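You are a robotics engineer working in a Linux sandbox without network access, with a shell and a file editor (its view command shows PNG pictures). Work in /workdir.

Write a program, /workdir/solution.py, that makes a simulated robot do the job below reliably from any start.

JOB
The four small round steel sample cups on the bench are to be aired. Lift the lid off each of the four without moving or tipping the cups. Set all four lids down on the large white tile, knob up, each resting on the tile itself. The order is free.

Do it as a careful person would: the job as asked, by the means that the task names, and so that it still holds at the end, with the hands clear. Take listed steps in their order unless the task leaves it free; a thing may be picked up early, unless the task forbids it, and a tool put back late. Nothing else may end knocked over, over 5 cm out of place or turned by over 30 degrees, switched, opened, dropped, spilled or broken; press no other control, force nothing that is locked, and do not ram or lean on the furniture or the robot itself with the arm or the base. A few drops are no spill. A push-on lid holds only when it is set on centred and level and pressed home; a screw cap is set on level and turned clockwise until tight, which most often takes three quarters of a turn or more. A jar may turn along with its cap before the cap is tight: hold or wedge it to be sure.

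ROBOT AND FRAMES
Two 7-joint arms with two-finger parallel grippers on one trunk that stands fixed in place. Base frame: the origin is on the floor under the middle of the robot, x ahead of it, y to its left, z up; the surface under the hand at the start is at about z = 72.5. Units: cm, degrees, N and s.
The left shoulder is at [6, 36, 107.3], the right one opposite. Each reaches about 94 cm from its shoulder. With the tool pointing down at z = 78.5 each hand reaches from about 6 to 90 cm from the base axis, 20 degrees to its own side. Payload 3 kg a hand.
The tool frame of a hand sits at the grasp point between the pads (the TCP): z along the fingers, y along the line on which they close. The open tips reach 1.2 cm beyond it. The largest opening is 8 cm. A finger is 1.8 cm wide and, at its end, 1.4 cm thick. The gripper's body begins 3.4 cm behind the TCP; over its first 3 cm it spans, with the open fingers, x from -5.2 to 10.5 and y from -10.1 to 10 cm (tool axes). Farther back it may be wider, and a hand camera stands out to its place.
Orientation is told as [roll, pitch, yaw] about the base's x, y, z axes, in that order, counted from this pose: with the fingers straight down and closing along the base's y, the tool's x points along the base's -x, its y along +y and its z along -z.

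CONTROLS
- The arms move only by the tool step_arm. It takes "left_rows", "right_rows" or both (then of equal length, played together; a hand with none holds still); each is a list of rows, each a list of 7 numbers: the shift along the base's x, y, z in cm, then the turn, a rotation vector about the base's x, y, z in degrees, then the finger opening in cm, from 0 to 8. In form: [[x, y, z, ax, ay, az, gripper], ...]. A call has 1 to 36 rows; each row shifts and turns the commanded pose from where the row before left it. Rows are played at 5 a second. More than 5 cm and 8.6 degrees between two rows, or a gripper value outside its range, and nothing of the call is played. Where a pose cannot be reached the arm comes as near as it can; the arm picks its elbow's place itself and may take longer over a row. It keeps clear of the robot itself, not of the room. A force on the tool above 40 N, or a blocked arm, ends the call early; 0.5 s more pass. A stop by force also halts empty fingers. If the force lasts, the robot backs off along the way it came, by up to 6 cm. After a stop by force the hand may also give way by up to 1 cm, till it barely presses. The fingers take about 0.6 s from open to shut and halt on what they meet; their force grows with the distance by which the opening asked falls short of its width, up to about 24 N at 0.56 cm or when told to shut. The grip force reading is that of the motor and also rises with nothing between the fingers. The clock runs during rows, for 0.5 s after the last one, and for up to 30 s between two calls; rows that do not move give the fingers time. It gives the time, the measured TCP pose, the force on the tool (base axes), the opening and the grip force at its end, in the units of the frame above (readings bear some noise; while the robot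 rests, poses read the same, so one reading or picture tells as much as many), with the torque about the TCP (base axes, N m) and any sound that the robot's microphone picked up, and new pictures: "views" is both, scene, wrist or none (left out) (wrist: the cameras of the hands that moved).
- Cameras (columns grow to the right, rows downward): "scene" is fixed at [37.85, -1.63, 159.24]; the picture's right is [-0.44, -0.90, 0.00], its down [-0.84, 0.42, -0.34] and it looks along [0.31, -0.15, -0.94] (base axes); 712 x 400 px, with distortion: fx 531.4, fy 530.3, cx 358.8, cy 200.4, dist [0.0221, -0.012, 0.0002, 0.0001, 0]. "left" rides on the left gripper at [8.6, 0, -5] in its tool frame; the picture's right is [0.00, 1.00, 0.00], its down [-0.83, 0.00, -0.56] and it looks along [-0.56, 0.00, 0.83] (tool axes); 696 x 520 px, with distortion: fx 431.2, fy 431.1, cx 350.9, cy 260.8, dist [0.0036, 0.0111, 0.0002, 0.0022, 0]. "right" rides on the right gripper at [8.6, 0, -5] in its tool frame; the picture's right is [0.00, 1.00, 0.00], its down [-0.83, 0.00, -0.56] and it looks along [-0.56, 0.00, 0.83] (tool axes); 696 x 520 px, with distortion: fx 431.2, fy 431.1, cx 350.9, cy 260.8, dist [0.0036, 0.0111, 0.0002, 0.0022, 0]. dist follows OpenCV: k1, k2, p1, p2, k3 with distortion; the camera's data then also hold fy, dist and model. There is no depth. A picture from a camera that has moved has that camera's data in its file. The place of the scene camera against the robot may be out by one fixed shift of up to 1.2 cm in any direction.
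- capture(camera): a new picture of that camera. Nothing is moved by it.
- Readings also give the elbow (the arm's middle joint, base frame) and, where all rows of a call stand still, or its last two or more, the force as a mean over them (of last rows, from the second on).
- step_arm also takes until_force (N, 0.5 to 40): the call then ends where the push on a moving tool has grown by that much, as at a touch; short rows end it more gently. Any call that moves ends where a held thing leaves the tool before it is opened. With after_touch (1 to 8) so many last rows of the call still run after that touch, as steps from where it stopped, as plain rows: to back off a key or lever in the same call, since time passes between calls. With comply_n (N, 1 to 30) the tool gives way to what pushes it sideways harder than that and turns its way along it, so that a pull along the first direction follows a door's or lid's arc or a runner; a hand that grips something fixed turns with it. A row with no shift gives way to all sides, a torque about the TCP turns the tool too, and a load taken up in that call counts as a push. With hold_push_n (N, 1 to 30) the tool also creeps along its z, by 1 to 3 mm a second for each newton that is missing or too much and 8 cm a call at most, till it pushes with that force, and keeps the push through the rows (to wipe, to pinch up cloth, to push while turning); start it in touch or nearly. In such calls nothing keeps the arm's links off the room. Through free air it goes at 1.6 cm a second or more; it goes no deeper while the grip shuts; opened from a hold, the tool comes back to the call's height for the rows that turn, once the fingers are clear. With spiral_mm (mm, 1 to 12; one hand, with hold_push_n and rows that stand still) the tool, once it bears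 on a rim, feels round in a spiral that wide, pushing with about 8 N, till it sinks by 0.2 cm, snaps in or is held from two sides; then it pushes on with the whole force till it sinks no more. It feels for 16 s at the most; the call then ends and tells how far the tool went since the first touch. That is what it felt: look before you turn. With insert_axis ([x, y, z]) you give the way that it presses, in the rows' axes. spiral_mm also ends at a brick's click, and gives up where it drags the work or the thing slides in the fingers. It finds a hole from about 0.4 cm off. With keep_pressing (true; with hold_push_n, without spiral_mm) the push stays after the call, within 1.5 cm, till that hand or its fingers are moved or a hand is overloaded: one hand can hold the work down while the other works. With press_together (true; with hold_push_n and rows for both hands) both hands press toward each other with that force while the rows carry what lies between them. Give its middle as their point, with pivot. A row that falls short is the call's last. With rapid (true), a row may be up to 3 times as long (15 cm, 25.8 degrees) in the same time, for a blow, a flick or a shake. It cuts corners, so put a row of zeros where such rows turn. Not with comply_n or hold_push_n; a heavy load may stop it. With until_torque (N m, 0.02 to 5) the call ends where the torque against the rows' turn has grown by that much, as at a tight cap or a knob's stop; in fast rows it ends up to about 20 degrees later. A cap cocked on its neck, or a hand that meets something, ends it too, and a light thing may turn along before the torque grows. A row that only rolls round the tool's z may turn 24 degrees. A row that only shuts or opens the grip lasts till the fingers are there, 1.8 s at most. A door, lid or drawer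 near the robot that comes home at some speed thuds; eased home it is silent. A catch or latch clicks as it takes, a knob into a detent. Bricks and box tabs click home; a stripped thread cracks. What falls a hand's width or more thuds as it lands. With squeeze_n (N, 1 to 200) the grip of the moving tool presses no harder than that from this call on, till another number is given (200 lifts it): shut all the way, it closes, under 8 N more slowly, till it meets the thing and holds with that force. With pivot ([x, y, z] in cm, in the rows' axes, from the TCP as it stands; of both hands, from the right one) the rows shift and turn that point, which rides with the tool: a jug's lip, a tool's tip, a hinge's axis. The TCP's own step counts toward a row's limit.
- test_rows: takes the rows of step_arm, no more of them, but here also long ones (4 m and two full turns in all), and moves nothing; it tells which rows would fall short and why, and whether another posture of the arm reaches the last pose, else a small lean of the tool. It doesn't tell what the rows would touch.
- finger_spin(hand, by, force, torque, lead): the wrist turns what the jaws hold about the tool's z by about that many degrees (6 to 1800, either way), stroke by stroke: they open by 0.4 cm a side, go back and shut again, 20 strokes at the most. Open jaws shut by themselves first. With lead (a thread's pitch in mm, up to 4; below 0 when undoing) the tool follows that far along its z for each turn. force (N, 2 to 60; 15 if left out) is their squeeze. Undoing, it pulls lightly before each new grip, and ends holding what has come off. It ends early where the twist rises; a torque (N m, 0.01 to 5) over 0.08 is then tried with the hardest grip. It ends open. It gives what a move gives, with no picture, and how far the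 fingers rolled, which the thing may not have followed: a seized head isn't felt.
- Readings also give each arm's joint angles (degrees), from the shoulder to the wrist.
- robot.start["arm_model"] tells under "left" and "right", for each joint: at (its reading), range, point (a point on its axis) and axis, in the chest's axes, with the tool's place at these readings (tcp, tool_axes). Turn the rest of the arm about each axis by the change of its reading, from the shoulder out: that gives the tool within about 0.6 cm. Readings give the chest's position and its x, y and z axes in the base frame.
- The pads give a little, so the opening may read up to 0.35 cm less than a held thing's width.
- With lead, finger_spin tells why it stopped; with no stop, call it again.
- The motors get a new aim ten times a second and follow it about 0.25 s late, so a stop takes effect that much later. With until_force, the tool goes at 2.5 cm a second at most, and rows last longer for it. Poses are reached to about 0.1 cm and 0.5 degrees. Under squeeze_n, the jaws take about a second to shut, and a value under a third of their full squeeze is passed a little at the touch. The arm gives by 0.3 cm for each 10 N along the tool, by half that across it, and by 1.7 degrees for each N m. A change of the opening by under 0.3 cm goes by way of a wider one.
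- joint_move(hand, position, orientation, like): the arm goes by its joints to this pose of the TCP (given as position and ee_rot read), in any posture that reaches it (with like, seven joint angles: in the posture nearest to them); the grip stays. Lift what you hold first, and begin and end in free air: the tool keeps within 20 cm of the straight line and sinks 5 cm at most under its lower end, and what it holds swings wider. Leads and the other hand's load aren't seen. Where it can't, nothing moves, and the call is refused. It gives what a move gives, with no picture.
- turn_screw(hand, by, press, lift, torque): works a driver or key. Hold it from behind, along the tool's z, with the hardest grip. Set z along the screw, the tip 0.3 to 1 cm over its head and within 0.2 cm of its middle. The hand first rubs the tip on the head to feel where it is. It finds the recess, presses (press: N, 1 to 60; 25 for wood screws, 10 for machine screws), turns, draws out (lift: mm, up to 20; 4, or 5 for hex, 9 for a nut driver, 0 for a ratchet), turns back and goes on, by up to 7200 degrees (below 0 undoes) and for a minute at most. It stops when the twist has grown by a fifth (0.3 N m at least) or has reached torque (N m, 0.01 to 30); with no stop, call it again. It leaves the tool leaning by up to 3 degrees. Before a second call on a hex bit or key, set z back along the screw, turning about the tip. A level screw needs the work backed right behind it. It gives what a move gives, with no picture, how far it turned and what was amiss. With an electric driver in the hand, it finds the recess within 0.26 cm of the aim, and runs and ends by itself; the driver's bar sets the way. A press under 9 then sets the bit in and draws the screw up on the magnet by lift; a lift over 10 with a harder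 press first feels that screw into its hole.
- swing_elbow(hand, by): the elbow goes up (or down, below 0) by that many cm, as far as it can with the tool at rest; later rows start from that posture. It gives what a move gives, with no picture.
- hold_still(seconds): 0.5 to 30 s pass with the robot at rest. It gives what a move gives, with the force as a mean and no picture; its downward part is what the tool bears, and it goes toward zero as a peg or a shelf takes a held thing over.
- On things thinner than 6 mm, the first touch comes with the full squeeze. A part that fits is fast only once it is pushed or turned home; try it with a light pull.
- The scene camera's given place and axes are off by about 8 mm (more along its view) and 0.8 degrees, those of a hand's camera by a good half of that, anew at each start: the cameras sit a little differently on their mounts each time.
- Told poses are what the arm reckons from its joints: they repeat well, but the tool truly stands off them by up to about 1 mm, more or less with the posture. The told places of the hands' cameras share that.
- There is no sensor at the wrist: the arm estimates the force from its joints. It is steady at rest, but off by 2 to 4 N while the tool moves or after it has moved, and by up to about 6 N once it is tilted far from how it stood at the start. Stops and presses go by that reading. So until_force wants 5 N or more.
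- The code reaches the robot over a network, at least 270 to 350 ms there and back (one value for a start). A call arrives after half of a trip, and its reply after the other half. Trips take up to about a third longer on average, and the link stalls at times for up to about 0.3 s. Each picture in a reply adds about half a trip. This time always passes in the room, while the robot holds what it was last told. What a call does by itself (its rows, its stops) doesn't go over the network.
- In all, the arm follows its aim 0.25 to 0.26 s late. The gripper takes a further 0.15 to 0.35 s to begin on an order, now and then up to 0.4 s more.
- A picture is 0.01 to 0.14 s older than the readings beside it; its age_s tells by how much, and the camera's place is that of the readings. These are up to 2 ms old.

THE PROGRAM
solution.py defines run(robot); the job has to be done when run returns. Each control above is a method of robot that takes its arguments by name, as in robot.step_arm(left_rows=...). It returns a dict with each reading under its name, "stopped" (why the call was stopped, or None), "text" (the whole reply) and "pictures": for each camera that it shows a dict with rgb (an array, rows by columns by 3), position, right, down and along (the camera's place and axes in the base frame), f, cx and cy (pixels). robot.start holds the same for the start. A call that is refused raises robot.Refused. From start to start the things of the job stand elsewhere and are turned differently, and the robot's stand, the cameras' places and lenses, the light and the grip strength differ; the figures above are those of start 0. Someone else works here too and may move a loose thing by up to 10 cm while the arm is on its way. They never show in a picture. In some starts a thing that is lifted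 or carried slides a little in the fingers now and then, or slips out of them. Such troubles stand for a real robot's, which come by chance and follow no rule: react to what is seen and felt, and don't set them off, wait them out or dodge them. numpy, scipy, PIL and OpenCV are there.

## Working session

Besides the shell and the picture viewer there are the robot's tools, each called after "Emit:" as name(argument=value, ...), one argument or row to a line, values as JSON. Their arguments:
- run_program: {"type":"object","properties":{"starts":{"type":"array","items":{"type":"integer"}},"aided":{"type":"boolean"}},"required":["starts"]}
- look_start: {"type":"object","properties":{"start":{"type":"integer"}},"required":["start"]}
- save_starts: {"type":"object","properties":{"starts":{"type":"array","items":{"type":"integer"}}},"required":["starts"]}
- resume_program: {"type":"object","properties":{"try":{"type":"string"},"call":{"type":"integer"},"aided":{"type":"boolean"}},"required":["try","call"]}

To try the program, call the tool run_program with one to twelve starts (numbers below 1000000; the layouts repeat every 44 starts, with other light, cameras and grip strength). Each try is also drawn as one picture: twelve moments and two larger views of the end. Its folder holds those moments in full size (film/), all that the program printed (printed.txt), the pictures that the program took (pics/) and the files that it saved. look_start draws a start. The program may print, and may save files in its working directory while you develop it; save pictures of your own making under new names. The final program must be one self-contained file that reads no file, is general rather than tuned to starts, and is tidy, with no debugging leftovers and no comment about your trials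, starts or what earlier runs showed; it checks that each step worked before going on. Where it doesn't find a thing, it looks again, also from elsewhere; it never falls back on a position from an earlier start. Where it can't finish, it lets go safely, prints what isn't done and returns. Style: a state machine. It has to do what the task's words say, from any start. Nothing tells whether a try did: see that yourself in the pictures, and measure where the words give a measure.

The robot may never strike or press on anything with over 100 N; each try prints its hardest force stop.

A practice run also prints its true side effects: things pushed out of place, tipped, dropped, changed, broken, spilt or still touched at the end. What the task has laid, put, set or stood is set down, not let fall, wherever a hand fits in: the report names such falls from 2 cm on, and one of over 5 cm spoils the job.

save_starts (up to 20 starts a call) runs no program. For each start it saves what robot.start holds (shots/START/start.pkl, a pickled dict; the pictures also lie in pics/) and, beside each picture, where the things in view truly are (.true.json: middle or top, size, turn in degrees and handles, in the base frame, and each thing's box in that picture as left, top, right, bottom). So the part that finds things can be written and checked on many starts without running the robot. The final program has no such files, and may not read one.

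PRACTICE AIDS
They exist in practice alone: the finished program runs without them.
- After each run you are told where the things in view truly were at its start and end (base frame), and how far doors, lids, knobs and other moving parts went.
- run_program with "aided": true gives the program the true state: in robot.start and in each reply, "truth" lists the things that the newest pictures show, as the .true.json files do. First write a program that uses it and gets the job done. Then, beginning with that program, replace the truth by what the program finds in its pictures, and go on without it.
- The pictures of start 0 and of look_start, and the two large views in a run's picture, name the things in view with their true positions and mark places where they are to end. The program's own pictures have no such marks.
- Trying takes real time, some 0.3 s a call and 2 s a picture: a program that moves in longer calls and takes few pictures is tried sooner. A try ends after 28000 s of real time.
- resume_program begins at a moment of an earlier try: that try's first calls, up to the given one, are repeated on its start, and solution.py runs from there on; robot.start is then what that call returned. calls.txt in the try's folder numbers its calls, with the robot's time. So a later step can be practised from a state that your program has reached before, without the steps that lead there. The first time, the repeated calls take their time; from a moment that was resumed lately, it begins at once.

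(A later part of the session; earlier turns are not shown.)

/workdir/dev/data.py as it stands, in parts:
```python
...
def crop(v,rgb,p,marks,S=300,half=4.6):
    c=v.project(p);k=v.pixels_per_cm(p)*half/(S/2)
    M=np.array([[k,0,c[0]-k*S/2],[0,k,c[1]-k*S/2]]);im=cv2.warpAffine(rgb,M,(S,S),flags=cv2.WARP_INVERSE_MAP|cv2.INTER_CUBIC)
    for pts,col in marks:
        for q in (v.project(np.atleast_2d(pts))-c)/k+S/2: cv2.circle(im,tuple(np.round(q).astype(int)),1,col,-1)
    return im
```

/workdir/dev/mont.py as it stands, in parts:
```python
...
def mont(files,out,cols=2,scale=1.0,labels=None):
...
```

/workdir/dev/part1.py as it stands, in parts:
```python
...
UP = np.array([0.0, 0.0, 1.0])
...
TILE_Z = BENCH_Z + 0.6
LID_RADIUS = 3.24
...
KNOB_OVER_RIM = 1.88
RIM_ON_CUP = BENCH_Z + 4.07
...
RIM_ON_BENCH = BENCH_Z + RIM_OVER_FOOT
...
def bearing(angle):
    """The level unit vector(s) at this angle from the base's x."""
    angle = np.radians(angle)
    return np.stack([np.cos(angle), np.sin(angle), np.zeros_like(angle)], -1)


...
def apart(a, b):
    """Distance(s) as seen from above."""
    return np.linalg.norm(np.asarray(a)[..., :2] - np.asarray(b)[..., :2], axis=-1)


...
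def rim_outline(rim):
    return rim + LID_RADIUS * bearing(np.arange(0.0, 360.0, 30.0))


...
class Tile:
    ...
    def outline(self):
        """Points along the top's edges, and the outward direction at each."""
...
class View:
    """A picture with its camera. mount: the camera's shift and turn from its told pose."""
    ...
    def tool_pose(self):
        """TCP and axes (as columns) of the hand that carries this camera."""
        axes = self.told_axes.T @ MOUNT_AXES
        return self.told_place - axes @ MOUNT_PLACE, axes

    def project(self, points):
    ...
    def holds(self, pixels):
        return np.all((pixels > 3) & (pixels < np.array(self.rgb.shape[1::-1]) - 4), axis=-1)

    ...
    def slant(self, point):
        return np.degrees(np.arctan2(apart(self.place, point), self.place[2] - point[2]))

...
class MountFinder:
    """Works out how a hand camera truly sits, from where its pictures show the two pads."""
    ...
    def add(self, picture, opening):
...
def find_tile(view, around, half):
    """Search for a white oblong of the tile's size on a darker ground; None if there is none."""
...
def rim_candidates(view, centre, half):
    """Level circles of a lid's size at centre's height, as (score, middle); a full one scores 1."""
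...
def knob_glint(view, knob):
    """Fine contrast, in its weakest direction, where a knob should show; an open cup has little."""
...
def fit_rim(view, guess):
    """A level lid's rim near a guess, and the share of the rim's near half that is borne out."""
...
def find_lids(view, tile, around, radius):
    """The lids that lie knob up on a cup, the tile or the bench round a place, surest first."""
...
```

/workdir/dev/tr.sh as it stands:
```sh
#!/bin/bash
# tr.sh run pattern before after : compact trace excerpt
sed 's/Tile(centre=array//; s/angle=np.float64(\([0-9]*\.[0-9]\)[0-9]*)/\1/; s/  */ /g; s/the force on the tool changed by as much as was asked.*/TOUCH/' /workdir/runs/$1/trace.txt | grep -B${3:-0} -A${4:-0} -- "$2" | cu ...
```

```bash
cd /workdir && python - <<'EOF'
import json,glob
f=sorted(glob.glob('shots/*/pics/*scene*.true.json'))[0]
d=json.load(open(f))
d=d if isinstance(d,list) else d.get('things',d)
for t in d:
    if 'lid' in str(t.get('name')) or 'cup' in str(t.get('name')): print(t)
EOF
for r in runs/014_*; do grep -B2 "grasp => CARRY" $r/trace.txt | grep play | sed 's/  */ /g; s/\[ /[/g' | awk '{print $2,$6,$7,$8,$10,$13}' | paste - - ; done | sort -k2 | head -70
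```

```text
{'name': 'domed cup lid', 'centre': [70.8, 7.8, 77.6], 'size': [6.4, 6.4, 2.5], 'yaw': -90.0, 'tilt': 0, 'foot_top_z': [76.3, 78.8], 'box': [192, 215, 233, 254]}
{'name': 'domed cup lid', 'centre': [70.9, 0.8, 77.6], 'size': [6.4, 6.4, 2.5], 'yaw': -67.0, 'tilt': 0, 'foot_top_z': [76.3, 78.8], 'box': [233, 196, 274, 234]}
{'name': 'domed cup lid', 'centre': [71.4, -12.9, 77.6], 'size': [6.4, 6.4, 2.5], 'yaw': -21.0, 'tilt': 0, 'foot_top_z': [76.3, 78.8], 'box': [309, 161, 348, 196]}
{'name': 'flat cup lid', 'centre': [71.5, -26.3, 77.6], 'size': [6.4, 6.4, 2.5], 'yaw': 25.0, 'tilt': 0, 'foot_top_z': [76.3, 78.8], 'box': [381, 128, 419, 163]}
{'name': 'steel sample cup', 'centre': [71.5, -26.3, 74.6], 'size': [6.2, 5.9, 4.1], 'yaw': 25.0, 'tilt': 0, 'foot_top_z': [72.5, 76.6], 'box': [383, 154, 412, 169]}
{'name': 'steel sample cup', 'centre': [70.8, 7.8, 74.6], 'size': [6.2, 5.9, 4.1], 'yaw': -90.0, 'tilt': 0, 'foot_top_z': [72.5, 76.6], 'box': [209, 235, 235, 256]}
{'name': 'steel sample cup', 'centre': [71.4, -12.9, 74.6], 'size': [6.2, 5.9, 4.1], 'yaw': -21.0, 'tilt': 0, 'foot_top_z': [72.5, 76.6], 'box': [316, 190, 344, 201]}
{'name': 'steel sample cup', 'centre': [70.9, 0.8, 74.6], 'size': [6.2, 5.9, 4.1], 'yaw': -67.0, 'tilt': 0, 'foot_top_z': [72.5, 76.6], 'box': [248, 221, 273, 238]}
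left 76. ] [0.1 1.1] -2.	left 76.1 ] [0.1 1. [-1.2
left 76.02] [0. -20. 3.01 0.	left 76.13] [-0.1 -20. 1.09 3.8]
left 76.05] [0.4 -19.9 3.0 2.5]	left 76.1 ] [0. 1. [-1.1
right 76.08] [0.1 -20.2 3.02 1.7]	right 76.14] [0.1 -20.2 1.04 3.
left 79.11] [0.1 -20. 3.04 -0.9]	left 79.12] [0.1 -20. 1.0 -1.2]
left 79.14] [-0.2 -19.9 2.96 -0.7]	left 79.34] [-0.4 -20. 1.44 -1.7]
left 79.14] [0. -20.1 ] -0.6	left 79.34] [-0.1 -19.6 ] -0.1
left 79.15] [0. -20.2 ] 1.	left 79.37] [-0.2 -20.3 ] 1.
left 79.15] [0.1 -20.1 3.04 1.	left 79.15] [-0.3 -20.1 1.04 0.7]
left 79.16] [-0.1 -20.2 3.05 1.6]	left 79.37] [-0.1 -20.3 1.08 5.2]
left 79.16] [-0.2 -19.8 2.98 -0.5]	left 79.33] [-0.2 -19.8 1.09 4.3]
left 79.16] [-0.2 -20. ] -2.4	left 79.37] [-0.2 -20. ] -2.1
left 79.16] [0.1 -20. 2.97 1.7]	left 79.34] [0. -20.1 1.08 4.1]
left 79.17] [0. -20. 2.94 0.7]	left 79.34] [0. -20. 1.02 3.5]
left 79.17] [0.5 -19.9 ] -2.	left 79.31] [0.3 -20. ] -3.1
left 79.18] [-0.3 -19.8 3.0 0.3]	left 79.37] [-0.3 -19.9 1.03 3.2]
left 79.18] [0. -19.8 2.98 -0.4]	left 79.22] [0. -19.9 1.08 1.
left 79.18] [0. -19.9 3.04 -0.7]	left 79.36] [0. -19.9 1.08 4.2]
left 79.18] [0.2 -20.3 2.99 -1.3]	left 79.35] [0. -20.3 1.01 3.4]
left 79.19] [-0.1 -20.5 3.04 1.	left 79.36] [-0.1 -20.5 1.04 4.2]
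left 79.19] [0. -19.9 2.98 0.1]	left 79.37] [-0.1 -20.3 1.05 2.2]
left 79.19] [0.3 -19.7 2.94 2.	left 79.32] [0.3 -19.8 1.03 4.2]
left 79.1] [0. -19.8 2.96 0.8]	left 79.23] [0. -19.9 1.04 2.4]
left 79.21] [0. -19.9 3.04 -1.7]	left 79.36] [-0.1 -19.9 1.0 2.8]
left 79.22] [-0.2 -20. 3.04 0.8]	left 79.36] [-0.2 -20. 1.02 2.8]
left 79.22] [-0.4 -20. 2.98 0.6]	left 79.35] [-0.5 -20. 1.03 4.
left 79.22] [0. -19.7 3.0 1.9]	left 79.31] [0. -19.7 1.08 3.8]
right 79.22] [0. -20.1 2.97 -0.4]	right 79.35] [0.1 -20.1 1.08 1.9]
right 79.22] [0.3 -19.9 3.04 -1.3]	right 79.24] [0.3 -19.9 1.04 -1.1]
left 79.23] [0. -20.2 3.04 0.9]	left 79.36] [-0.1 -20.2 1.09 3.6]
left 79.23] [0.2 -20. 3.04 -0.6]	left 79.36] [0.1 -20. 1.04 2.2]
left 79.24] [0. -20.3 3.0 0.4]	left 79.24] [0. -20.3 1.04 0.5]
left 79.24] [0.1 -20.1 ] 1.8	left 79.29] [0.1 -20.1 1.04 1.2]
right 79.24] [0.2 -20. ] -3.8	right 79.42] [0.2 -20. ] -3.2
left 79.25] [0. -20.1 2.96 1.7]	left 79.33] [-0.1 -20.1 1.1 4.8]
right 79.26] [-0.2 -20.1 3.01 -0.8]	right 79.25] [-0.2 -20.1 1.01 -0.8]
right 79.26] [0.1 -20. ] -0.3	right 79.33] [-0.3 -19.7 1.09 1.7]
right 79.27] [0.1 -20. 2.98 -0.5]	right 79.4 ] [0.1 1.4] -2.4
right 79.28] [-0.3 -20.1 3.02 0.3]	right 79.36] [-0.1 -20.1 1.04 2.3]
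right 79.29] [-0.2 -19.9 3.04 0.9]	right 79.29] [-0.2 -19.9 1.02 0.2]
left 79.29] [-0.2 -20.1 2.99 -1.7]	left 79.28] [-0.2 -20.1 1.01 -1.6]
right 79.29] [0. -20. 3.01 0.1]	right 79.33] [0. -20. 1.01 0.8]
right 79.3 ] [-0.2 1.2] 0.1	right 79.29] [-0.2 -20. 1.04 -0.9]
right 79.3 ] [0.3 1. [-0.9	right 79.27] [0.3 -20.2 ] -0.3
right 79.31] [0. -19.9 3.02 0.4]	right 79.33] [0. -19.9 1.04 0.3]
right 79.32] [-0.1 -20.1 ] -1.7	right 79.3 ] [-0.1 1. [0.
right 79.32] [0. -20.2 2.97 0.1]	right 79.31] [0. -20.2 1.01 0.1]
right 79.32] [0.1 -20. 3.02 0.5]	right 79.32] [0.1 -20. ] -0.6
right 79.32] [0.1 -20.2 3.01 -0.2]	right 79.34] [0.1 -20.2 1.03 -0.5]
right 79.33] [0.3 -20.1 ] -1.7	right 79.32] [0.3 -20.1 ] -1.2
right 79.34] [-0.1 -20.2 ] 0.	right 79.35] [0.2 -19.9 1.03 -0.4]
right 79.34] [-0.3 -20.1 2.95 0.5]	right 79.34] [-0.2 -20.1 1.03 0.3]
```

```bash
cd /workdir && cat dev/mont.py; ls runs/014_start72/pics | grep png | tr '\n' ' '; R=runs/014_start86/pics; python dev/mont.py dev/m1.png 3 0.7 $R/006_right.png $R/009_right.png $R/051_left.png $R/056_left.png $R/129_left.png $R/132_left.png
```

```text
import sys
from PIL import Image, ImageDraw
def mont(files,out,cols=2,scale=1.0,labels=None):
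    ims=[Image.open(f).convert('RGB') if isinstance(f,str) else Image.fromarray(f) for f in files]
    w=int(max(i.width for i in ims)*scale);h=int(max(i.height for i in ims)*scale)
    rows=(len(ims)+cols-1)//cols
    M=Image.new('RGB',(w*cols,h*rows))
    for k,i in enumerate(ims):
        i=i.resize((int(i.width*scale),int(i.height*scale)),Image.LANCZOS)
        ImageDraw.Draw(i).text((3,3),str(labels[k]) if labels else (files[k] if isinstance(files[k],str) else str(k)),fill=(255,255,0))
        M.paste(i,((k%cols)*w,(k//cols)*h))
    M.save(out)
if __name__=='__main__':
    mont(sys.argv[4:],sys.argv[1],int(sys.argv[2]),float(sys.argv[3]))
000_left.png 000_right.png 000_scene.png 004_scene.png 008_left.png 012_left.png 014_left.png 021_left.png 027_left.png 032_left.png 035_left.png 041_left.png 048_left.png 051_left.png 054_left.png 060_left.png 067_left.png 073_left.png 075_left.png 082_left.png 088_left.png 
```

View /workdir/dev/m1.png

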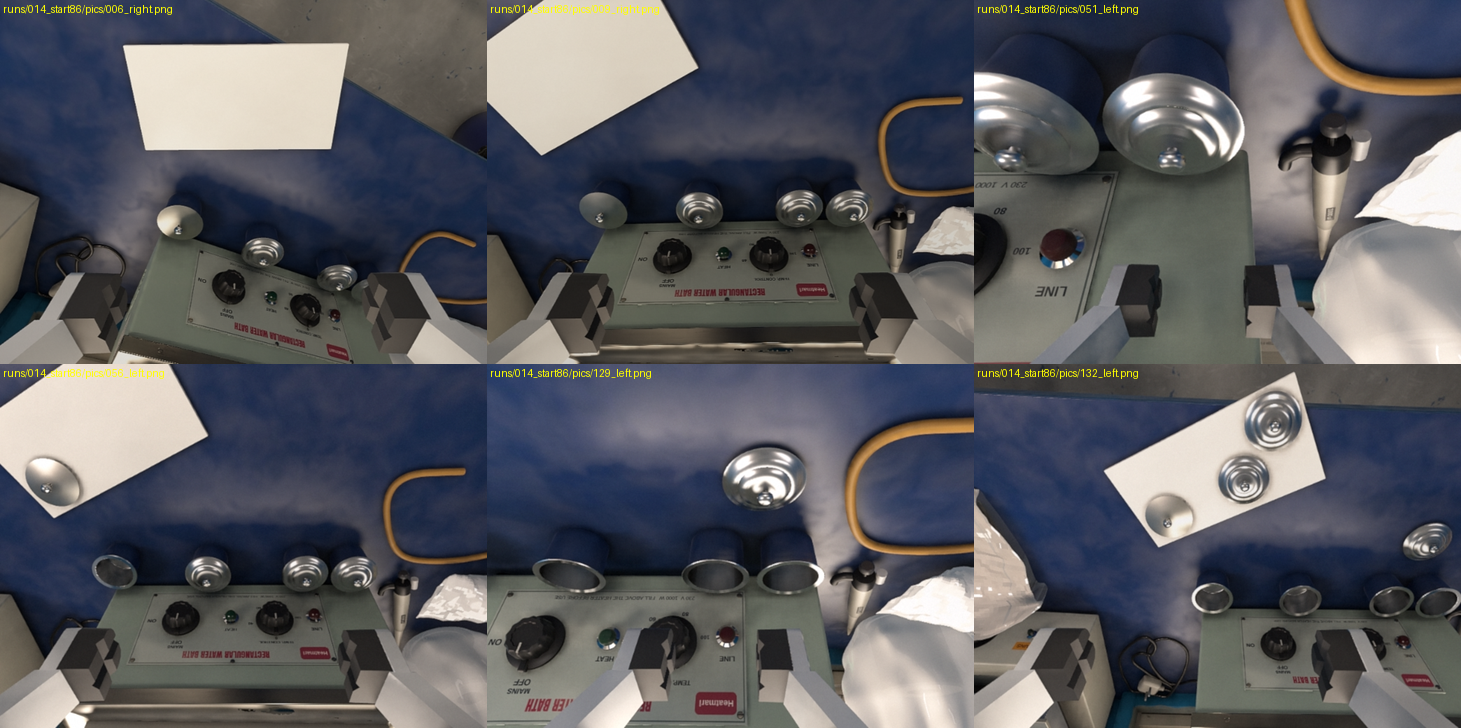

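```bash
cd /workdir && head -30 runs/014_start86/calls.txt; cat runs/014_start86/pics/009_right.json; ls runs/014_start86; cat dev/data.py
```

```text
1 4.2 s step_arm
2 7.4 s step_arm
3 7.8 s capture
4 12.4 s step_arm
5 12.8 s capture
6 16.6 s step_arm
7 16.9 s capture
8 18.5 s test_rows
9 18.9 s test_rows
10 19.3 s test_rows
11 19.7 s test_rows
12 20.1 s test_rows
13 20.6 s test_rows
14 21.0 s test_rows
15 21.3 s test_rows
16 21.8 s test_rows
17 22.1 s test_rows
18 22.5 s test_rows
19 22.9 s test_rows
20 23.2 s test_rows
21 23.6 s test_rows
22 24.0 s test_rows
23 24.4 s test_rows
24 24.8 s test_rows
25 27.8 s step_arm
26 28.2 s capture
27 30.6 s step_arm
28 30.9 s capture
29 33.7 s step_arm
30 35.2 s step_arm
{"position": [44.51, 1.42, 109.03], "right": [-0.0097, 1.0, -0.0012], "down": [0.8266, 0.0086, 0.5628], "along": [0.5628, 0.0045, -0.8266], "f": 431.2, "cx": 350.9, "cy": 260.8, "fy": 431.1, "dist": [0.0036, 0.0111, 0.0002, 0.0022, 0], "model": "radial", "age_s": 0.037}calls.txt
film
film.png
pics
printed.txt
solution.py
trace.txt
import sys,pickle,glob,time; sys.path.insert(0,'/workdir/dev')
import numpy as np
np.set_printoptions(precision=2,suppress=True,linewidth=190)
MM=pickle.load(open('/workdir/dev/mounts.pkl','rb'))
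def logs(tags):
    for d in sorted(glob.glob('/workdir/runs/00[56]*')):
        for i,l in enumerate(pickle.load(open(d+'/log.pkl','rb'))):
            if l['tag'] in tags:
                T=l['read']['truth']
                yield d.split('_')[-1]+':%d'%i,l,MM.get((d,l['cam'])),T
def named(T,k): return [t for t in T if k in t['name']]
import cv2
def crop(v,rgb,p,marks,S=300,half=4.6):
    c=v.project(p);k=v.pixels_per_cm(p)*half/(S/2)
    M=np.array([[k,0,c[0]-k*S/2],[0,k,c[1]-k*S/2]]);im=cv2.warpAffine(rgb,M,(S,S),flags=cv2.WARP_INVERSE_MAP|cv2.INTER_CUBIC)
    for pts,col in marks:
        for q in (v.project(np.atleast_2d(pts))-c)/k+S/2: cv2.circle(im,tuple(np.round(q).astype(int)),1,col,-1)
    return im
```

```bash
cd /workdir && cat > dev/replay.py <<'EOF'
import sys,glob,json,os,pickle; sys.path.insert(0,'/workdir/dev')
import numpy as np
from PIL import Image
from part1 import *
np.set_printoptions(precision=2,suppress=True,linewidth=190)
def pic(f):
    p=json.load(open(f[:-4]+'.json')); p['rgb']=np.array(Image.open(f).convert('RGB')); return p
def looks(run):
    """(name, kind, picture, mount)"""
    c=f'/workdir/runs/{run}/mounts.pkl'
    M=pickle.load(open(c,'rb')) if os.path.exists(c) else {}
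    F={'left':MountFinder(),'right':MountFinder()};out=[]
    for f in sorted(glob.glob(f'/workdir/runs/{run}/pics/*t.png')):
        n=os.path.basename(f)[:-4];h=n.split('_')[1];p=pic(f)
        tcp,ax=View(p).tool_pose()
        kind='start' if n.startswith('000') else 'survey' if tcp[2]>92 else 'carry' if 79.7<tcp[2]<80.5 else 'aim' if tcp[2]>83 else 'near'
        if n not in M:
            if kind!='carry':F[h].add(p,8.0 if kind in('start','survey') else 3.0)
            M[n]=F[h].mount.copy()
        out.append((n,kind,p,M[n]))
    pickle.dump(M,open(c,'wb'))
    return out
if __name__=='__main__':
    from multiprocessing import Pool
    with Pool(4) as P:P.map(looks,[os.path.basename(d) for d in glob.glob('/workdir/runs/'+sys.argv[1]+'*')])
EOF
nproc; time python dev/replay.py 014; cat > dev/t11.py <<'EOF'
from replay import *
tile=Tile(np.array([53.2,-16.5,TILE_Z]),118)
for n,k,p,m in looks('014_start86'):
    if n in('009_right','051_left','056_left','129_left','132_left','135_left','138_left'):
        v=View(p,m);print(n,k,m,v.place)
        for z in (RIM_ON_CUP,RIM_ON_BENCH):
            for s,g in rim_candidates(v,np.array([66,15,z]),12):
                r,b=fit_rim(v,g)
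                print('   ',g,'%.2f borne %.2f glint %.3f slant %.0f'%(s,b,knob_glint(v,g+KNOB_OVER_RIM*UP),v.slant(g)),v.holds(v.project(rim_outline(g))).all())
EOF
cd dev; python t11.py
```

```text
2
009_right survey [0.06 0.19 0.1  0.02 0.01 0.13] [ 44.72   1.48 109.05]
    [71.1  10.8  76.57] 0.90 borne 1.00 glint 0.075 slant 41 True
    [71.1  17.7  76.57] 0.61 borne 0.84 glint 0.078 slant 44 True
    [73.65 11.7  72.77] 0.57 borne 0.84 glint 0.042 slant 40 True
    [73.8  19.35 72.77] 0.54 borne 0.89 glint 0.045 slant 43 True
051_left aim [ 0.63  0.19 -0.74  0.01  0.   -0.26] [60.56 19.54 86.86]
    [70.95 10.5  76.57] 0.54 borne 0.76 glint 0.061 slant 53 False
    [70.8  17.7  76.57] 0.81 borne 0.91 glint 0.064 slant 45 True
056_left survey [ 0.63  0.19 -0.72  0.01 -0.   -0.26] [ 43.56   1.91 109.77]
    [70.5  10.8  76.57] 0.89 borne 0.96 glint 0.077 slant 41 True
    [70.35 17.7  76.57] 0.59 borne 0.80 glint 0.071 slant 43 True
    [73.05 11.7  72.77] 0.57 borne 0.82 glint 0.039 slant 40 True
    [73.35 19.2  72.77] 0.56 borne 0.91 glint 0.053 slant 43 True
129_left aim [ 0.62  0.2  -0.71  0.01 -0.   -0.27] [46.09 11.46 90.57]
    [70.5  10.8  76.57] 0.63 borne 0.89 glint 0.011 slant 60 True
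    [71.1  17.7  76.57] 0.58 borne 0.73 glint 0.008 slant 61 True
    [76.95 10.5  72.77] 0.51 borne 0.76 glint 0.011 slant 60 True
    [61.8  14.4  72.77] 0.68 borne 0.78 glint 0.091 slant 42 True
    [76.95 19.35 72.77] 0.53 borne 1.00 glint 0.025 slant 61 True
132_left survey [ 0.62  0.2  -0.71  0.01 -0.   -0.27] [ 38.9  -16.47 109.73]
    [70.2  10.65 76.57] 0.86 borne 1.00 glint 0.021 slant 51 True
    [59.25 11.25 76.57] 0.63 borne 0.67 glint 0.060 slant 46 True
    [70.2  17.7  76.57] 0.61 borne 0.80 glint 0.034 slant 54 False
    [73.5  13.5  72.77] 0.82 borne 0.87 glint 0.007 slant 51 True
    [61.8  14.55 72.77] 0.83 borne 1.00 glint 0.065 slant 46 True
    [73.5  21.15 72.77] 0.80 borne 0.93 glint 0.009 slant 54 True
135_left aim [ 0.62  0.2  -0.71  0.01 -0.   -0.27] [45.95 11.42 90.54]
    [70.35 10.8  76.57] 0.55 borne 0.91 glint 0.006 slant 60 True
    [71.1  17.7  76.57] 0.57 borne 0.67 glint 0.003 slant 62 True
    [76.95 10.65 72.77] 0.51 borne 0.69 glint 0.007 slant 60 True
    [62.25 14.4  72.77] 0.69 borne 0.96 glint 0.093 slant 43 True
    [76.95 19.35 72.77] 0.53 borne 0.96 glint 0.015 slant 61 True
138_left survey [ 0.62  0.2  -0.71  0.01 -0.   -0.27] [ 38.99 -16.44 109.68]
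    [70.2  10.65 76.57] 0.84 borne 1.00 glint 0.024 slant 51 True
    [59.25 11.25 76.57] 0.63 borne 0.64 glint 0.064 slant 46 True
    [70.05 17.7  76.57] 0.54 borne 0.76 glint 0.020 slant 54 False
    [73.5  13.5  72.77] 0.83 borne 0.91 glint 0.006 slant 51 True
    [61.8  14.55 72.77] 0.83 borne 1.00 glint 0.069 slant 46 True
    [73.35 21.3  72.77] 0.64 borne 0.93 glint 0.007 slant 54 False
real	0m34.696s
user	1m3.839s
sys	0m2.896s
```

```bash
cd /workdir && dev/tr.sh 014_start77 "^survey\|^aim" 0 0 200 | grep -v '^--' | tail -8; echo; dev/tr.sh 014_start110 "^survey\|^aim" 0 0 200| grep -v '^--'; echo;  dev/tr.sh 014_start61 "^survey\|^aim" 0 0 200| grep -v '^--'; cd dev; python - <<'EOF'
from replay import *
for r in ('014_start77','014_start110','014_start61'):
    print([(n,k) for n,k,p,m in looks(r)])
EOF
```

```text
aim => GRASP left ([ 60.26, -15.4 , 73.1 ]), 75.3) [[56.97, -17.08, 73.37], [60.37, -24.01, 73.37], [75.62, 15.88, 76.57]] [76.03 22.73 76.57]
survey => CHOOSE left ([ 60.74, -15.41, 73.1 ]), 75.4) [[59.52, -6.66, 73.37], [57.37, -17.09, 73.37], [60.81, -24.04, 73.37], [75.62, 15.88, 76.57]] [76.03 22.73 76.57]
aim => SURVEY left ([ 60.74, -15.41, 73.1 ]), 75.4) [[57.37, -17.09, 73.37], [60.81, -24.04, 73.37], [75.62, 15.88, 76.57]] [60.15 -6.77 73.37]
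survey => CHOOSE left ([ 60.77, -15.41, 73.1 ]), 75.4) [[61.35, -9.18, 73.37], [57.39, -17.07, 73.37], [60.84, -24.03, 73.37], [75.62, 15.88, 76.57]] [60.15 -6.77 73.37]
aim => GRASP left ([ 60.77, -15.41, 73.1 ]), 75.4) [[57.39, -17.07, 73.37], [60.84, -24.03, 73.37], [75.62, 15.88, 76.57]] [61.62 -9.19 73.37]
survey => CHOOSE left ([ 60.75, -15.41, 73.1 ]), 75.4) [[60.21, -6.61, 73.37], [57.39, -17.1, 73.37], [60.84, -24.03, 73.37], [75.62, 15.88, 76.57]] [61.62 -9.19 73.37]
aim => GRASP left ([ 60.75, -15.41, 73.1 ]), 75.4) [[60.21, -6.61, 73.37], [57.39, -17.1, 73.37], [60.84, -24.03, 73.37]] [76.06 15.79 76.57]
survey => CHOOSE left ([ 60.76, -15.39, 73.1 ]), 75.4) [[60.22, -6.59, 73.37], [57.39, -17.05, 73.37], [63.51, -13.29, 73.37], [60.84, -24.02, 73.37]] [76.06 15.79 76.57]

survey => CHOOSE right ([ 36.85, -14.88, 73.1 ]), 105.4) [[55.59, 5.67, 76.57], [56.16, -7.99, 76.57], [56.25, -21.34, 76.57], [55.48, 12.57, 76.57]] None
aim => GRASP right ([ 36.85, -14.88, 73.1 ]), 105.4) [[55.59, 5.67, 76.57], [56.16, -7.99, 76.57], [55.48, 12.57, 76.57]] [ 56.41 -21.38 76.57]
survey => CHOOSE right ([ 36.78, -14.83, 73.1 ]), 105.5) [[55.85, -8.08, 76.57], [55.35, 5.54, 76.57], [38.27, -11.61, 73.37], [55.48, 12.57, 76.57]] [ 56.41 -21.38 76.57]
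aim => GRASP left ([ 36.78, -14.83, 73.1 ]), 105.5) [[55.85, -8.08, 76.57], [55.35, 5.54, 76.57], [38.27, -11.61, 73.37]] [55.82 12.81 76.57]
survey => CHOOSE left ([ 37.14, -14.55, 73.1 ]), 105.6) [[56.35, -7.74, 76.57], [55.85, 6.06, 76.57], [31.63, -7.48, 73.37], [38.23, -11.42, 73.37]] [55.82 12.81 76.57]
aim => GRASP left ([ 37.14, -14.55, 73.1 ]), 105.6) [[56.35, -7.74, 76.57], [55.85, 6.06, 76.57], [38.23, -11.42, 73.37]] [32.05 -7.4 73.37]
survey => CHOOSE left ([ 37.15, -14.56, 73.1 ]), 105.6) [[56.36, -7.76, 76.57], [55.87, 6.02, 76.57], [32.18, -7.11, 73.37], [38.24, -11.43, 73.37]] [32.05 -7.4 73.37]
aim => GRASP left ([ 37.15, -14.56, 73.1 ]), 105.6) [[56.36, -7.76, 76.57], [32.18, -7.11, 73.37], [38.24, -11.43, 73.37]] [55.86 5.87 76.57]
survey => CHOOSE left ([ 37.14, -14.53, 73.1 ]), 105.6) [[56.35, -7.74, 76.57], [32.18, -7.07, 73.37], [35.14, -18.02, 73.37], [38.24, -11.4, 73.37]] [55.86 5.87 76.57]
aim => GRASP left ([ 37.14, -14.53, 73.1 ]), 105.6) [[32.18, -7.07, 73.37], [35.14, -18.02, 73.37], [38.24, -11.4, 73.37]] [56.33 -7.82 76.57]
survey => CHOOSE left ([ 37.15, -14.56, 73.1 ]), 105.6) [[32.17, -7.11, 73.37], [38.26, -11.45, 73.37], [41.47, -22.21, 73.37], [35.5, -17.92, 73.37]] [56.33 -7.82 76.57]

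survey => CHOOSE right ([58.57, -6.82, 73.1 ]), 87.4) [[75.76, 15.83, 76.57], [76.33, 2.14, 76.57], [76.41, -11.23, 76.57], [75.65, 22.75, 76.57]] None
aim => GRASP right ([58.57, -6.82, 73.1 ]), 87.4) [[75.76, 15.83, 76.57], [76.33, 2.14, 76.57], [75.65, 22.75, 76.57]] [ 76.45 -11.2 76.57]
survey => CHOOSE right ([58.58, -6.82, 73.1 ]), 87.3) [[76.11, 2.08, 76.57], [75.63, 15.74, 76.57], [60.73, -15.38, 73.37], [75.65, 22.75, 76.57]] [ 76.45 -11.2 76.57]
aim => GRASP right ([58.58, -6.82, 73.1 ]), 87.3) [[75.63, 15.74, 76.57], [60.73, -15.38, 73.37], [75.65, 22.75, 76.57]] [76.36 2.2 76.57]
survey => CHOOSE right ([58.59, -6.8 , 73.1 ]), 87.3) [[75.62, 15.76, 76.57], [55.6, -9.66, 73.37], [60.73, -15.36, 73.37], [75.65, 22.75, 76.57]] [76.36 2.2 76.57]
aim => GRASP left ([58.59, -6.8 , 73.1 ]), 87.3) [[75.62, 15.76, 76.57], [55.6, -9.66, 73.37], [60.73, -15.36, 73.37]] [76.08 22.78 76.57]
survey => CHOOSE left ([59.06, -6.89, 73.1 ]), 86.9) [[76.36, 15.72, 76.57], [56.02, 1.57, 73.37], [56.33, -9.3, 73.37], [61.11, -15.49, 73.37]] [76.08 22.78 76.57]
aim => GRASP left ([59.06, -6.89, 73.1 ]), 86.9) [[76.36, 15.72, 76.57], [56.33, -9.3, 73.37], [61.11, -15.49, 73.37]] [56.24 1.74 73.37]
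survey => CHOOSE left ([59. , -6.92, 73.1 ]), 86.8) [[76.32, 15.68, 76.57], [56.88, 1.39, 73.37], [56.25, -9.31, 73.37], [61.04, -15.53, 73.37]] [56.24 1.74 73.37]
aim => GRASP left ([59. , -6.92, 73.1 ]), 86.8) [[56.88, 1.39, 73.37], [56.25, -9.31, 73.37], [61.04, -15.53, 73.37]] [76.09 15.84 76.57]
survey => CHOOSE left ([59.01, -6.91, 73.1 ]), 86.8) [[56.88, 1.4, 73.37], [61.41, -4.43, 73.37], [55.97, -9.78, 73.37], [61.06, -15.52, 73.37]] [76.09 15.84 76.57]
[('000_left', 'start'), ('000_right', 'start'), ('007_right', 'survey'), ('009_right', 'survey'), ('013_right', 'aim'), ('016_right', 'near'), ('022_right', 'carry'), ('029_right', 'survey'), ('033_right', 'aim'), ('035_right', 'near'), ('042_right', 'carry'), ('048_right', 'survey'), ('054_left', 'aim'), ('057_left', 'near'), ('063_left', 'carry'), ('070_left', 'survey'), ('074_left', 'aim'), ('077_left', 'near'), ('079_left', 'survey'), ('083_left', 'aim'), ('085_left', 'near'), ('091_left', 'carry'), ('097_left', 'survey'), ('101_left', 'aim'), ('103_left', 'near'), ('109_left', 'carry'), ('115_left', 'survey')]
[('000_left', 'start'), ('000_right', 'start'), ('006_right', 'survey'), ('009_right', 'survey'), ('013_right', 'aim'), ('015_right', 'near'), ('022_right', 'carry'), ('028_right', 'survey'), ('035_left', 'aim'), ('037_left', 'near'), ('044_left', 'carry'), ('050_left', 'survey'), ('054_left', 'aim'), ('056_left', 'near'), ('063_left', 'carry'), ('069_left', 'survey'), ('073_left', 'aim'), ('075_left', 'near'), ('081_left', 'carry'), ('088_left', 'survey'), ('091_left', 'aim'), ('093_left', 'near'), ('100_left', 'carry'), ('106_left', 'survey')]
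[('000_left', 'start'), ('000_right', 'start'), ('007_right', 'survey'), ('009_right', 'survey'), ('013_right', 'aim'), ('016_right', 'near'), ('022_right', 'carry'), ('029_right', 'survey'), ('032_right', 'aim'), ('035_right', 'near'), ('042_right', 'carry'), ('048_right', 'survey'), ('054_left', 'aim'), ('056_left', 'near'), ('063_left', 'carry'), ('069_left', 'survey'), ('074_left', 'aim'), ('077_left', 'near'), ('083_left', 'carry'), ('089_left', 'survey'), ('093_left', 'aim'), ('095_left', 'near'), ('101_left', 'carry'), ('107_left', 'survey')]
```

```bash
cd /workdir && R=runs/014_start77/pics; S=runs/014_start110/pics; T=runs/014_start61/pics; python dev/mont.py dev/m1.png 4 0.62 $R/063_left.png $R/070_left.png $R/074_left.png $R/077_left.png $R/079_left.png $R/083_left.png  $S/044_left.png $S/050_left.png $S/056_left.png $T/063_left.png $T/069_left.png $T/077_left.png; dev/tr.sh 014_start77 "" 0 0 170 | sed -n '/play left 8[0-9]/,/play left 114/p' | grep play
```

```text
play left 82.4 [75.42 22.85 81.91] [ -0.1 -20.2 1.4] 3.05 [-1.5 0.4 1.5] [ 9.3 41.4 0.8 104.1 -16.3 15.3 26.2] []
play left 85.5 [75.98 22.75 79.16] [ -0.1 -20.2 0.9] 3.05 [-0.9 -0.9 1.6] [ 9.4 45.5 0.5 101.4 -16.5 13.7 25.9] []
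play left 87.1 [76.02 22.75 79.37] [ -0.1 -20.3 0.9] 1.08 [-1.3 -1.9 5.2] [ 9.5 45.3 0.4 101.5 -16.5 13.8 26. ] []
play left 88.5 [75.94 22.75 80.69] [ -0.1 -20.1 0.9] 1.08 [-0.1 -0.7 -0.1] [ 9.2 43.6 0.8 102.3 -16.2 14.9 25.6] []
play left 93.4 [59.93 -6.75 80.06] [ 0.1 -20. -29.1] 1.05 [-0.4 0.2 -0.6] [ 33.6 41.6 3.4 107.5 -22.6 12. 28.1] []
play left 96.8 [59.95 -6.76 76.19] [ 0. -20.1 -29. ] 1.05 [-0.9 -0.4 -0.5] [ 35.1 46.8 1.5 105.1 -23.1 8.9 29.1] ["stopped in row 9 (left hand): TOUCH
play left 98.0 [59.95 -6.76 76.18] [ 0. -20.1 -29. ] 2.97 [-1.1 -0.3 -0.6] [ 35.1 46.8 1.5 105.1 -23.1 8.9 29.1] []
play left 99.4 [60.01 -6.69 79.14] [ 0. -20.1 -29. ] 2.97 [0.2 0.8 0.4] [ 34. 42.8 2.9 107. -22.5 11.2 28.1] []
play left 103.1 [ 55.34 -15.43 103.93] [-0.1 0.3 1.2] 7.99 [-0.3 1.3 0.9] [38.5 32. 10.2 78. -5.5 70.5 50.2] []
play left 108.1 [56.39 -6.75 84.92] [ 0.3 -20.3 0.8] 3.0 [-0.9 0.3 0.5] [ 41.1 32.4 -0.5 111.5 -33.6 24.5 70.9] []
play left 110.8 [59.42 -6.68 78.76] [ -0.1 -19.9 0.9] 3.0 [-1.6 -1.1 0.5] [ 40. 43. -1.8 103.9 -33.6 20.8 70. ] []
play left 114.6 [ 55.67 -15.45 103.93] [0.3 0. 1.6] 7.99 [ 0.3 -1. 1.4] [34.1 33.1 16.3 77.1 -9.6 71.3 52.6] []
```

View /workdir/dev/m1.png

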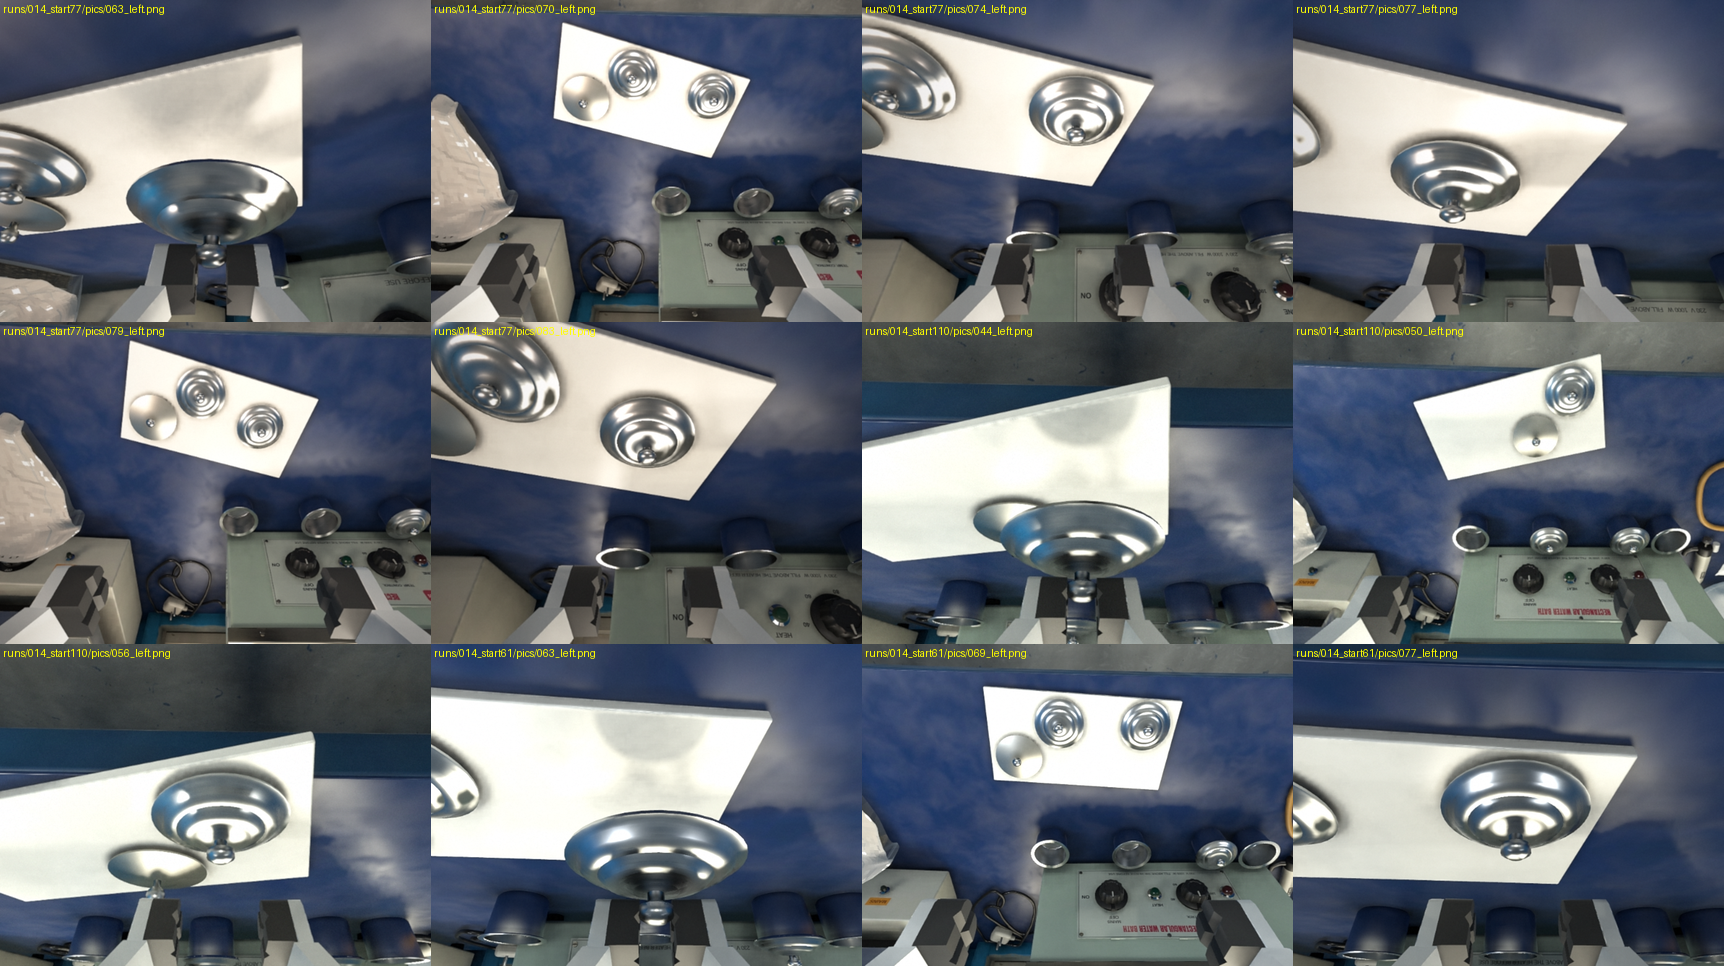

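```bash
cd /workdir/dev && cat > t12.py <<'EOF'
from replay import *
from data import crop
from mont import mont
T={'014_start77':((60.6,-15.5,75),[(60.4,-6.6),(63.7,-13.3),(57.1,-17.5),(60.6,-24.1)]),
'014_start110':((37.2,-14.6,105),[(32.6,-7.1),(35.6,-18.0),(41.9,-22.0),(38.6,-11.4)]),
'014_start61':((58.8,-6.8,87),[(57.0,1.5),(61.5,-4.3),(56.0,-9.6),(60.8,-15.4)]),
'014_start72':((35.4,4.7,79),[(38.2,7.2),(32.2,2.6),(36.3,-3.9),(34.3,13.6)]),
'014_start55':((59.6,-24.4,63),[(61.1,-15.8),(63.2,-23.1),(56.1,-25.8),(58.1,-33.1)])}
ims=[]
for r,(t,L) in T.items():
    n,k,p,m=looks(r)[-1];v=View(p,m)
    tile=find_tile(v,np.array(t[:2]),32)
    lids=find_lids(v,tile,tile.centre,16)
    print(r,n,m,'tile err',tile.centre[:2]-t[:2],tile.angle-t[2])
    for l in L:
        f=min(lids,key=lambda q:apart(q,l));print('    ',l,f[:2]-l)
        if r in('014_start77','014_start110'):ims.append(crop(v,p['rgb'],f,[(f+LID_RADIUS*bearing(np.arange(0,360,15.)),(255,0,0)),(tile.outline()[0],(0,255,0))],S=380,half=5))
mont(ims,'m1.png',4)
EOF
python t12.py
```

```text
014_start77 115_left [ 0.2   0.08  0.11  0.02 -0.   -0.34] tile err [0.16 0.11] 0.4224208594221466
     (60.4, -6.6) [-0.18  0.02]
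     (63.7, -13.3) [-0.19  0.01]
     (57.1, -17.5) [0.29 0.45]
     (60.6, -24.1) [0.24 0.08]
014_start110 106_left [-0.12 -0.45 -0.3   0.01 -0.   -0.54] tile err [-0.05  0.05] 0.6300502588057668
     (32.6, -7.1) [-0.41 -0.  ]
     (35.6, -18.0) [-0.37 -0.04]
     (41.9, -22.0) [-0.43 -0.2 ]
     (38.6, -11.4) [-0.35 -0.04]
014_start61 107_left [-0.23 -0.13  0.62  0.01 -0.   -0.01] tile err [ 0.22 -0.11] -0.11771876863522834
     (57.0, 1.5) [-0.11 -0.1 ]
     (61.5, -4.3) [-0.09 -0.13]
     (56.0, -9.6) [-0.05 -0.15]
     (60.8, -15.4) [ 0.26 -0.12]
014_start72 088_left [-0.01 -0.58  1.26  0.   -0.01 -0.4 ] tile err [-0.07  0.19] 0.7080050302671594
     (38.2, 7.2) [-0.42  0.18]
     (32.2, 2.6) [-0.27  0.08]
     (36.3, -3.9) [-0.41  0.02]
     (34.3, 13.6) [-0.1   0.14]
014_start55 090_left [-0.3   0.19  0.34  0.01  0.   -0.27] tile err [ 0.06 -0.26] 0.4418532919150735
     (61.1, -15.8) [-0.2  -0.33]
     (63.2, -23.1) [-0.26 -0.39]
     (56.1, -25.8) [ 0.08 -0.25]
     (58.1, -33.1) [ 0.12 -0.3 ]
```

View /workdir/dev/m1.png

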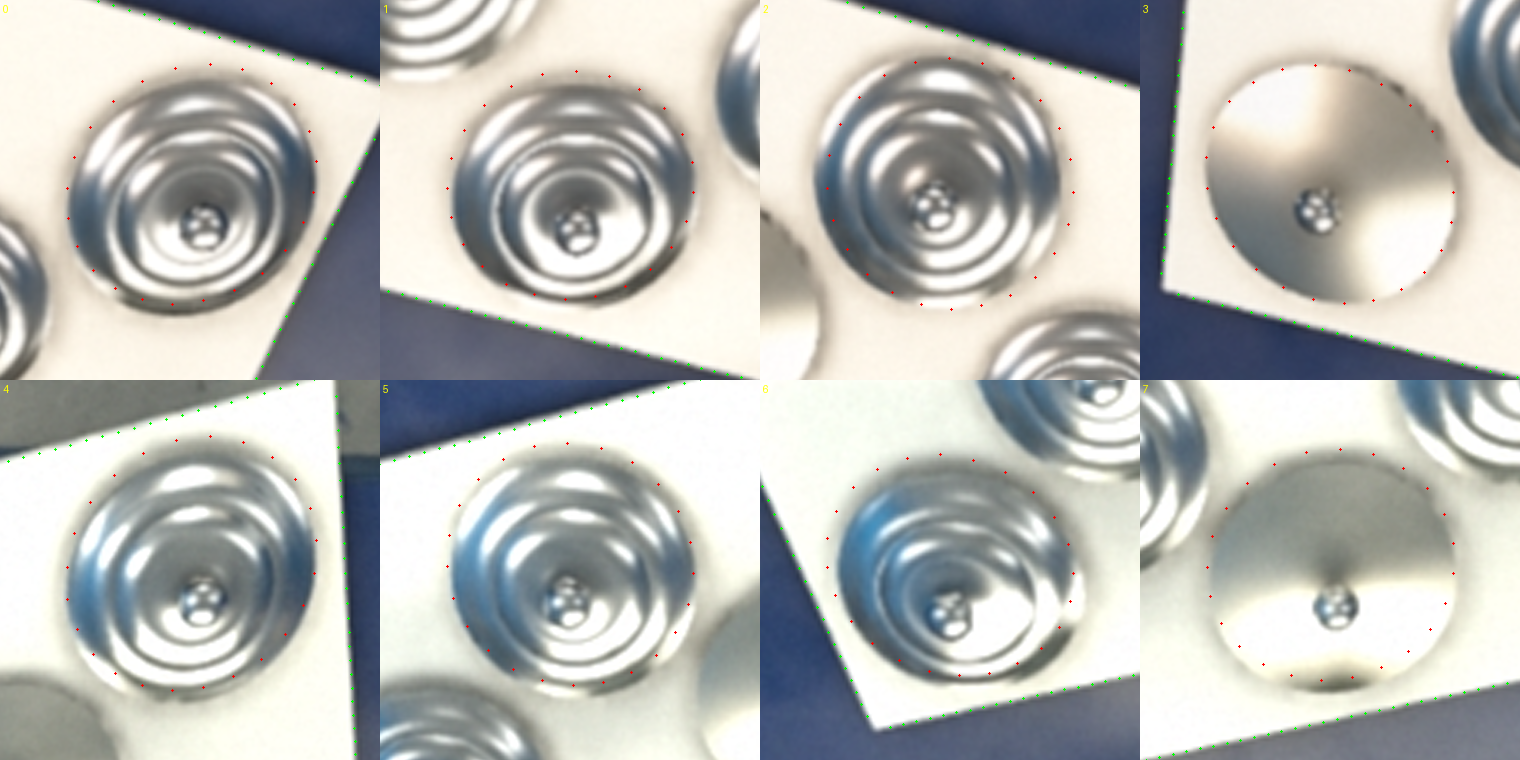

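```bash
cd /workdir/dev && python - <<'EOF'
import pickle,glob
l=pickle.load(open(sorted(glob.glob('/workdir/runs/006*'))[0]+'/log.pkl','rb'))
print([(e['tag'],e['cam']) for e in l]); print(l[1].keys())
EOF
cat t10.py | head -30
```

```text
[('scene0', 'scene'), ('over', 'right'), ('look', 'right'), ('near', 'right'), ('above', 'right'), ('placed', 'right'), ('look', 'right'), ('near', 'right'), ('above', 'right'), ('placed', 'right'), ('look', 'right'), ('near', 'right'), ('above', 'right'), ('placed', 'right'), ('look', 'right'), ('near', 'right'), ('above', 'right'), ('placed', 'right'), ('over', 'right'), ('scene1', 'scene')]
dict_keys(['tag', 'cam', 'pic', 'read'])
from data import *
from part1 import *
from collections import defaultdict
C=[]
for n,l,m,T in logs(('placed','over')):
    v=View(l['pic'],m); tcp,ax=v.tool_pose(); f=unit(at_height(-ax[:,0],0)); B=np.array([f,np.cross(UP,f),UP])
    lids=named(T,'cup lid')
    if l['tag']!='over': lids=[min(lids,key=lambda t:apart(t['centre'],tcp+3*f))]
    for t in lids:
        c=at_height(t['centre'],RIM_ON_TILE)
        if t['centre'][2]>76 or not v.holds(v.project(rim_outline(c))).all(): continue
        C.append((l['tag'],t['name'][:4],v,c,B,max(rim_candidates(v,c,6),key=lambda e:e[0])[1]))
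def variant(view,guess,r0,reaches,ch,slack):
    out=bearing(np.arange(0,360,4.)); start=np.r_[guess[:2],r0]
    val,b=fit_edges(view,lambda c:(at_height(c,guess[2])+c[2]*out,np.cross(out,UP),1.0),start,reaches,lambda c:(c-start)/[1,1,slack],ch)
    return at_height(val,guess[2]),val[2]
for name,fn in dict(cand=lambda v,g:(g,0),now=fit_rim,a=lambda v,g:variant(v,g,3.3,(.6,.4,.25),RED,1),b=lambda v,g:variant(v,g,3.3,(.6,.4,.25),None,1),c=lambda v,g:variant(v,g,3.24,(.7,.5),RED,.001),d=lambda v,g:variant(v,g,3.4,(.7,.5),RED,1)).items():
    E=defaultdict(list)
    for tag,k,v,c,B,g in C:
        r,x=fn(v,g);E[tag,k].append(np.r_[(B@(r-c))[:2],x])
    for k in sorted(E): A=np.array(E[k]);print(name,k,A.mean(0),A.std(0),A.min(0),A.max(0))
```

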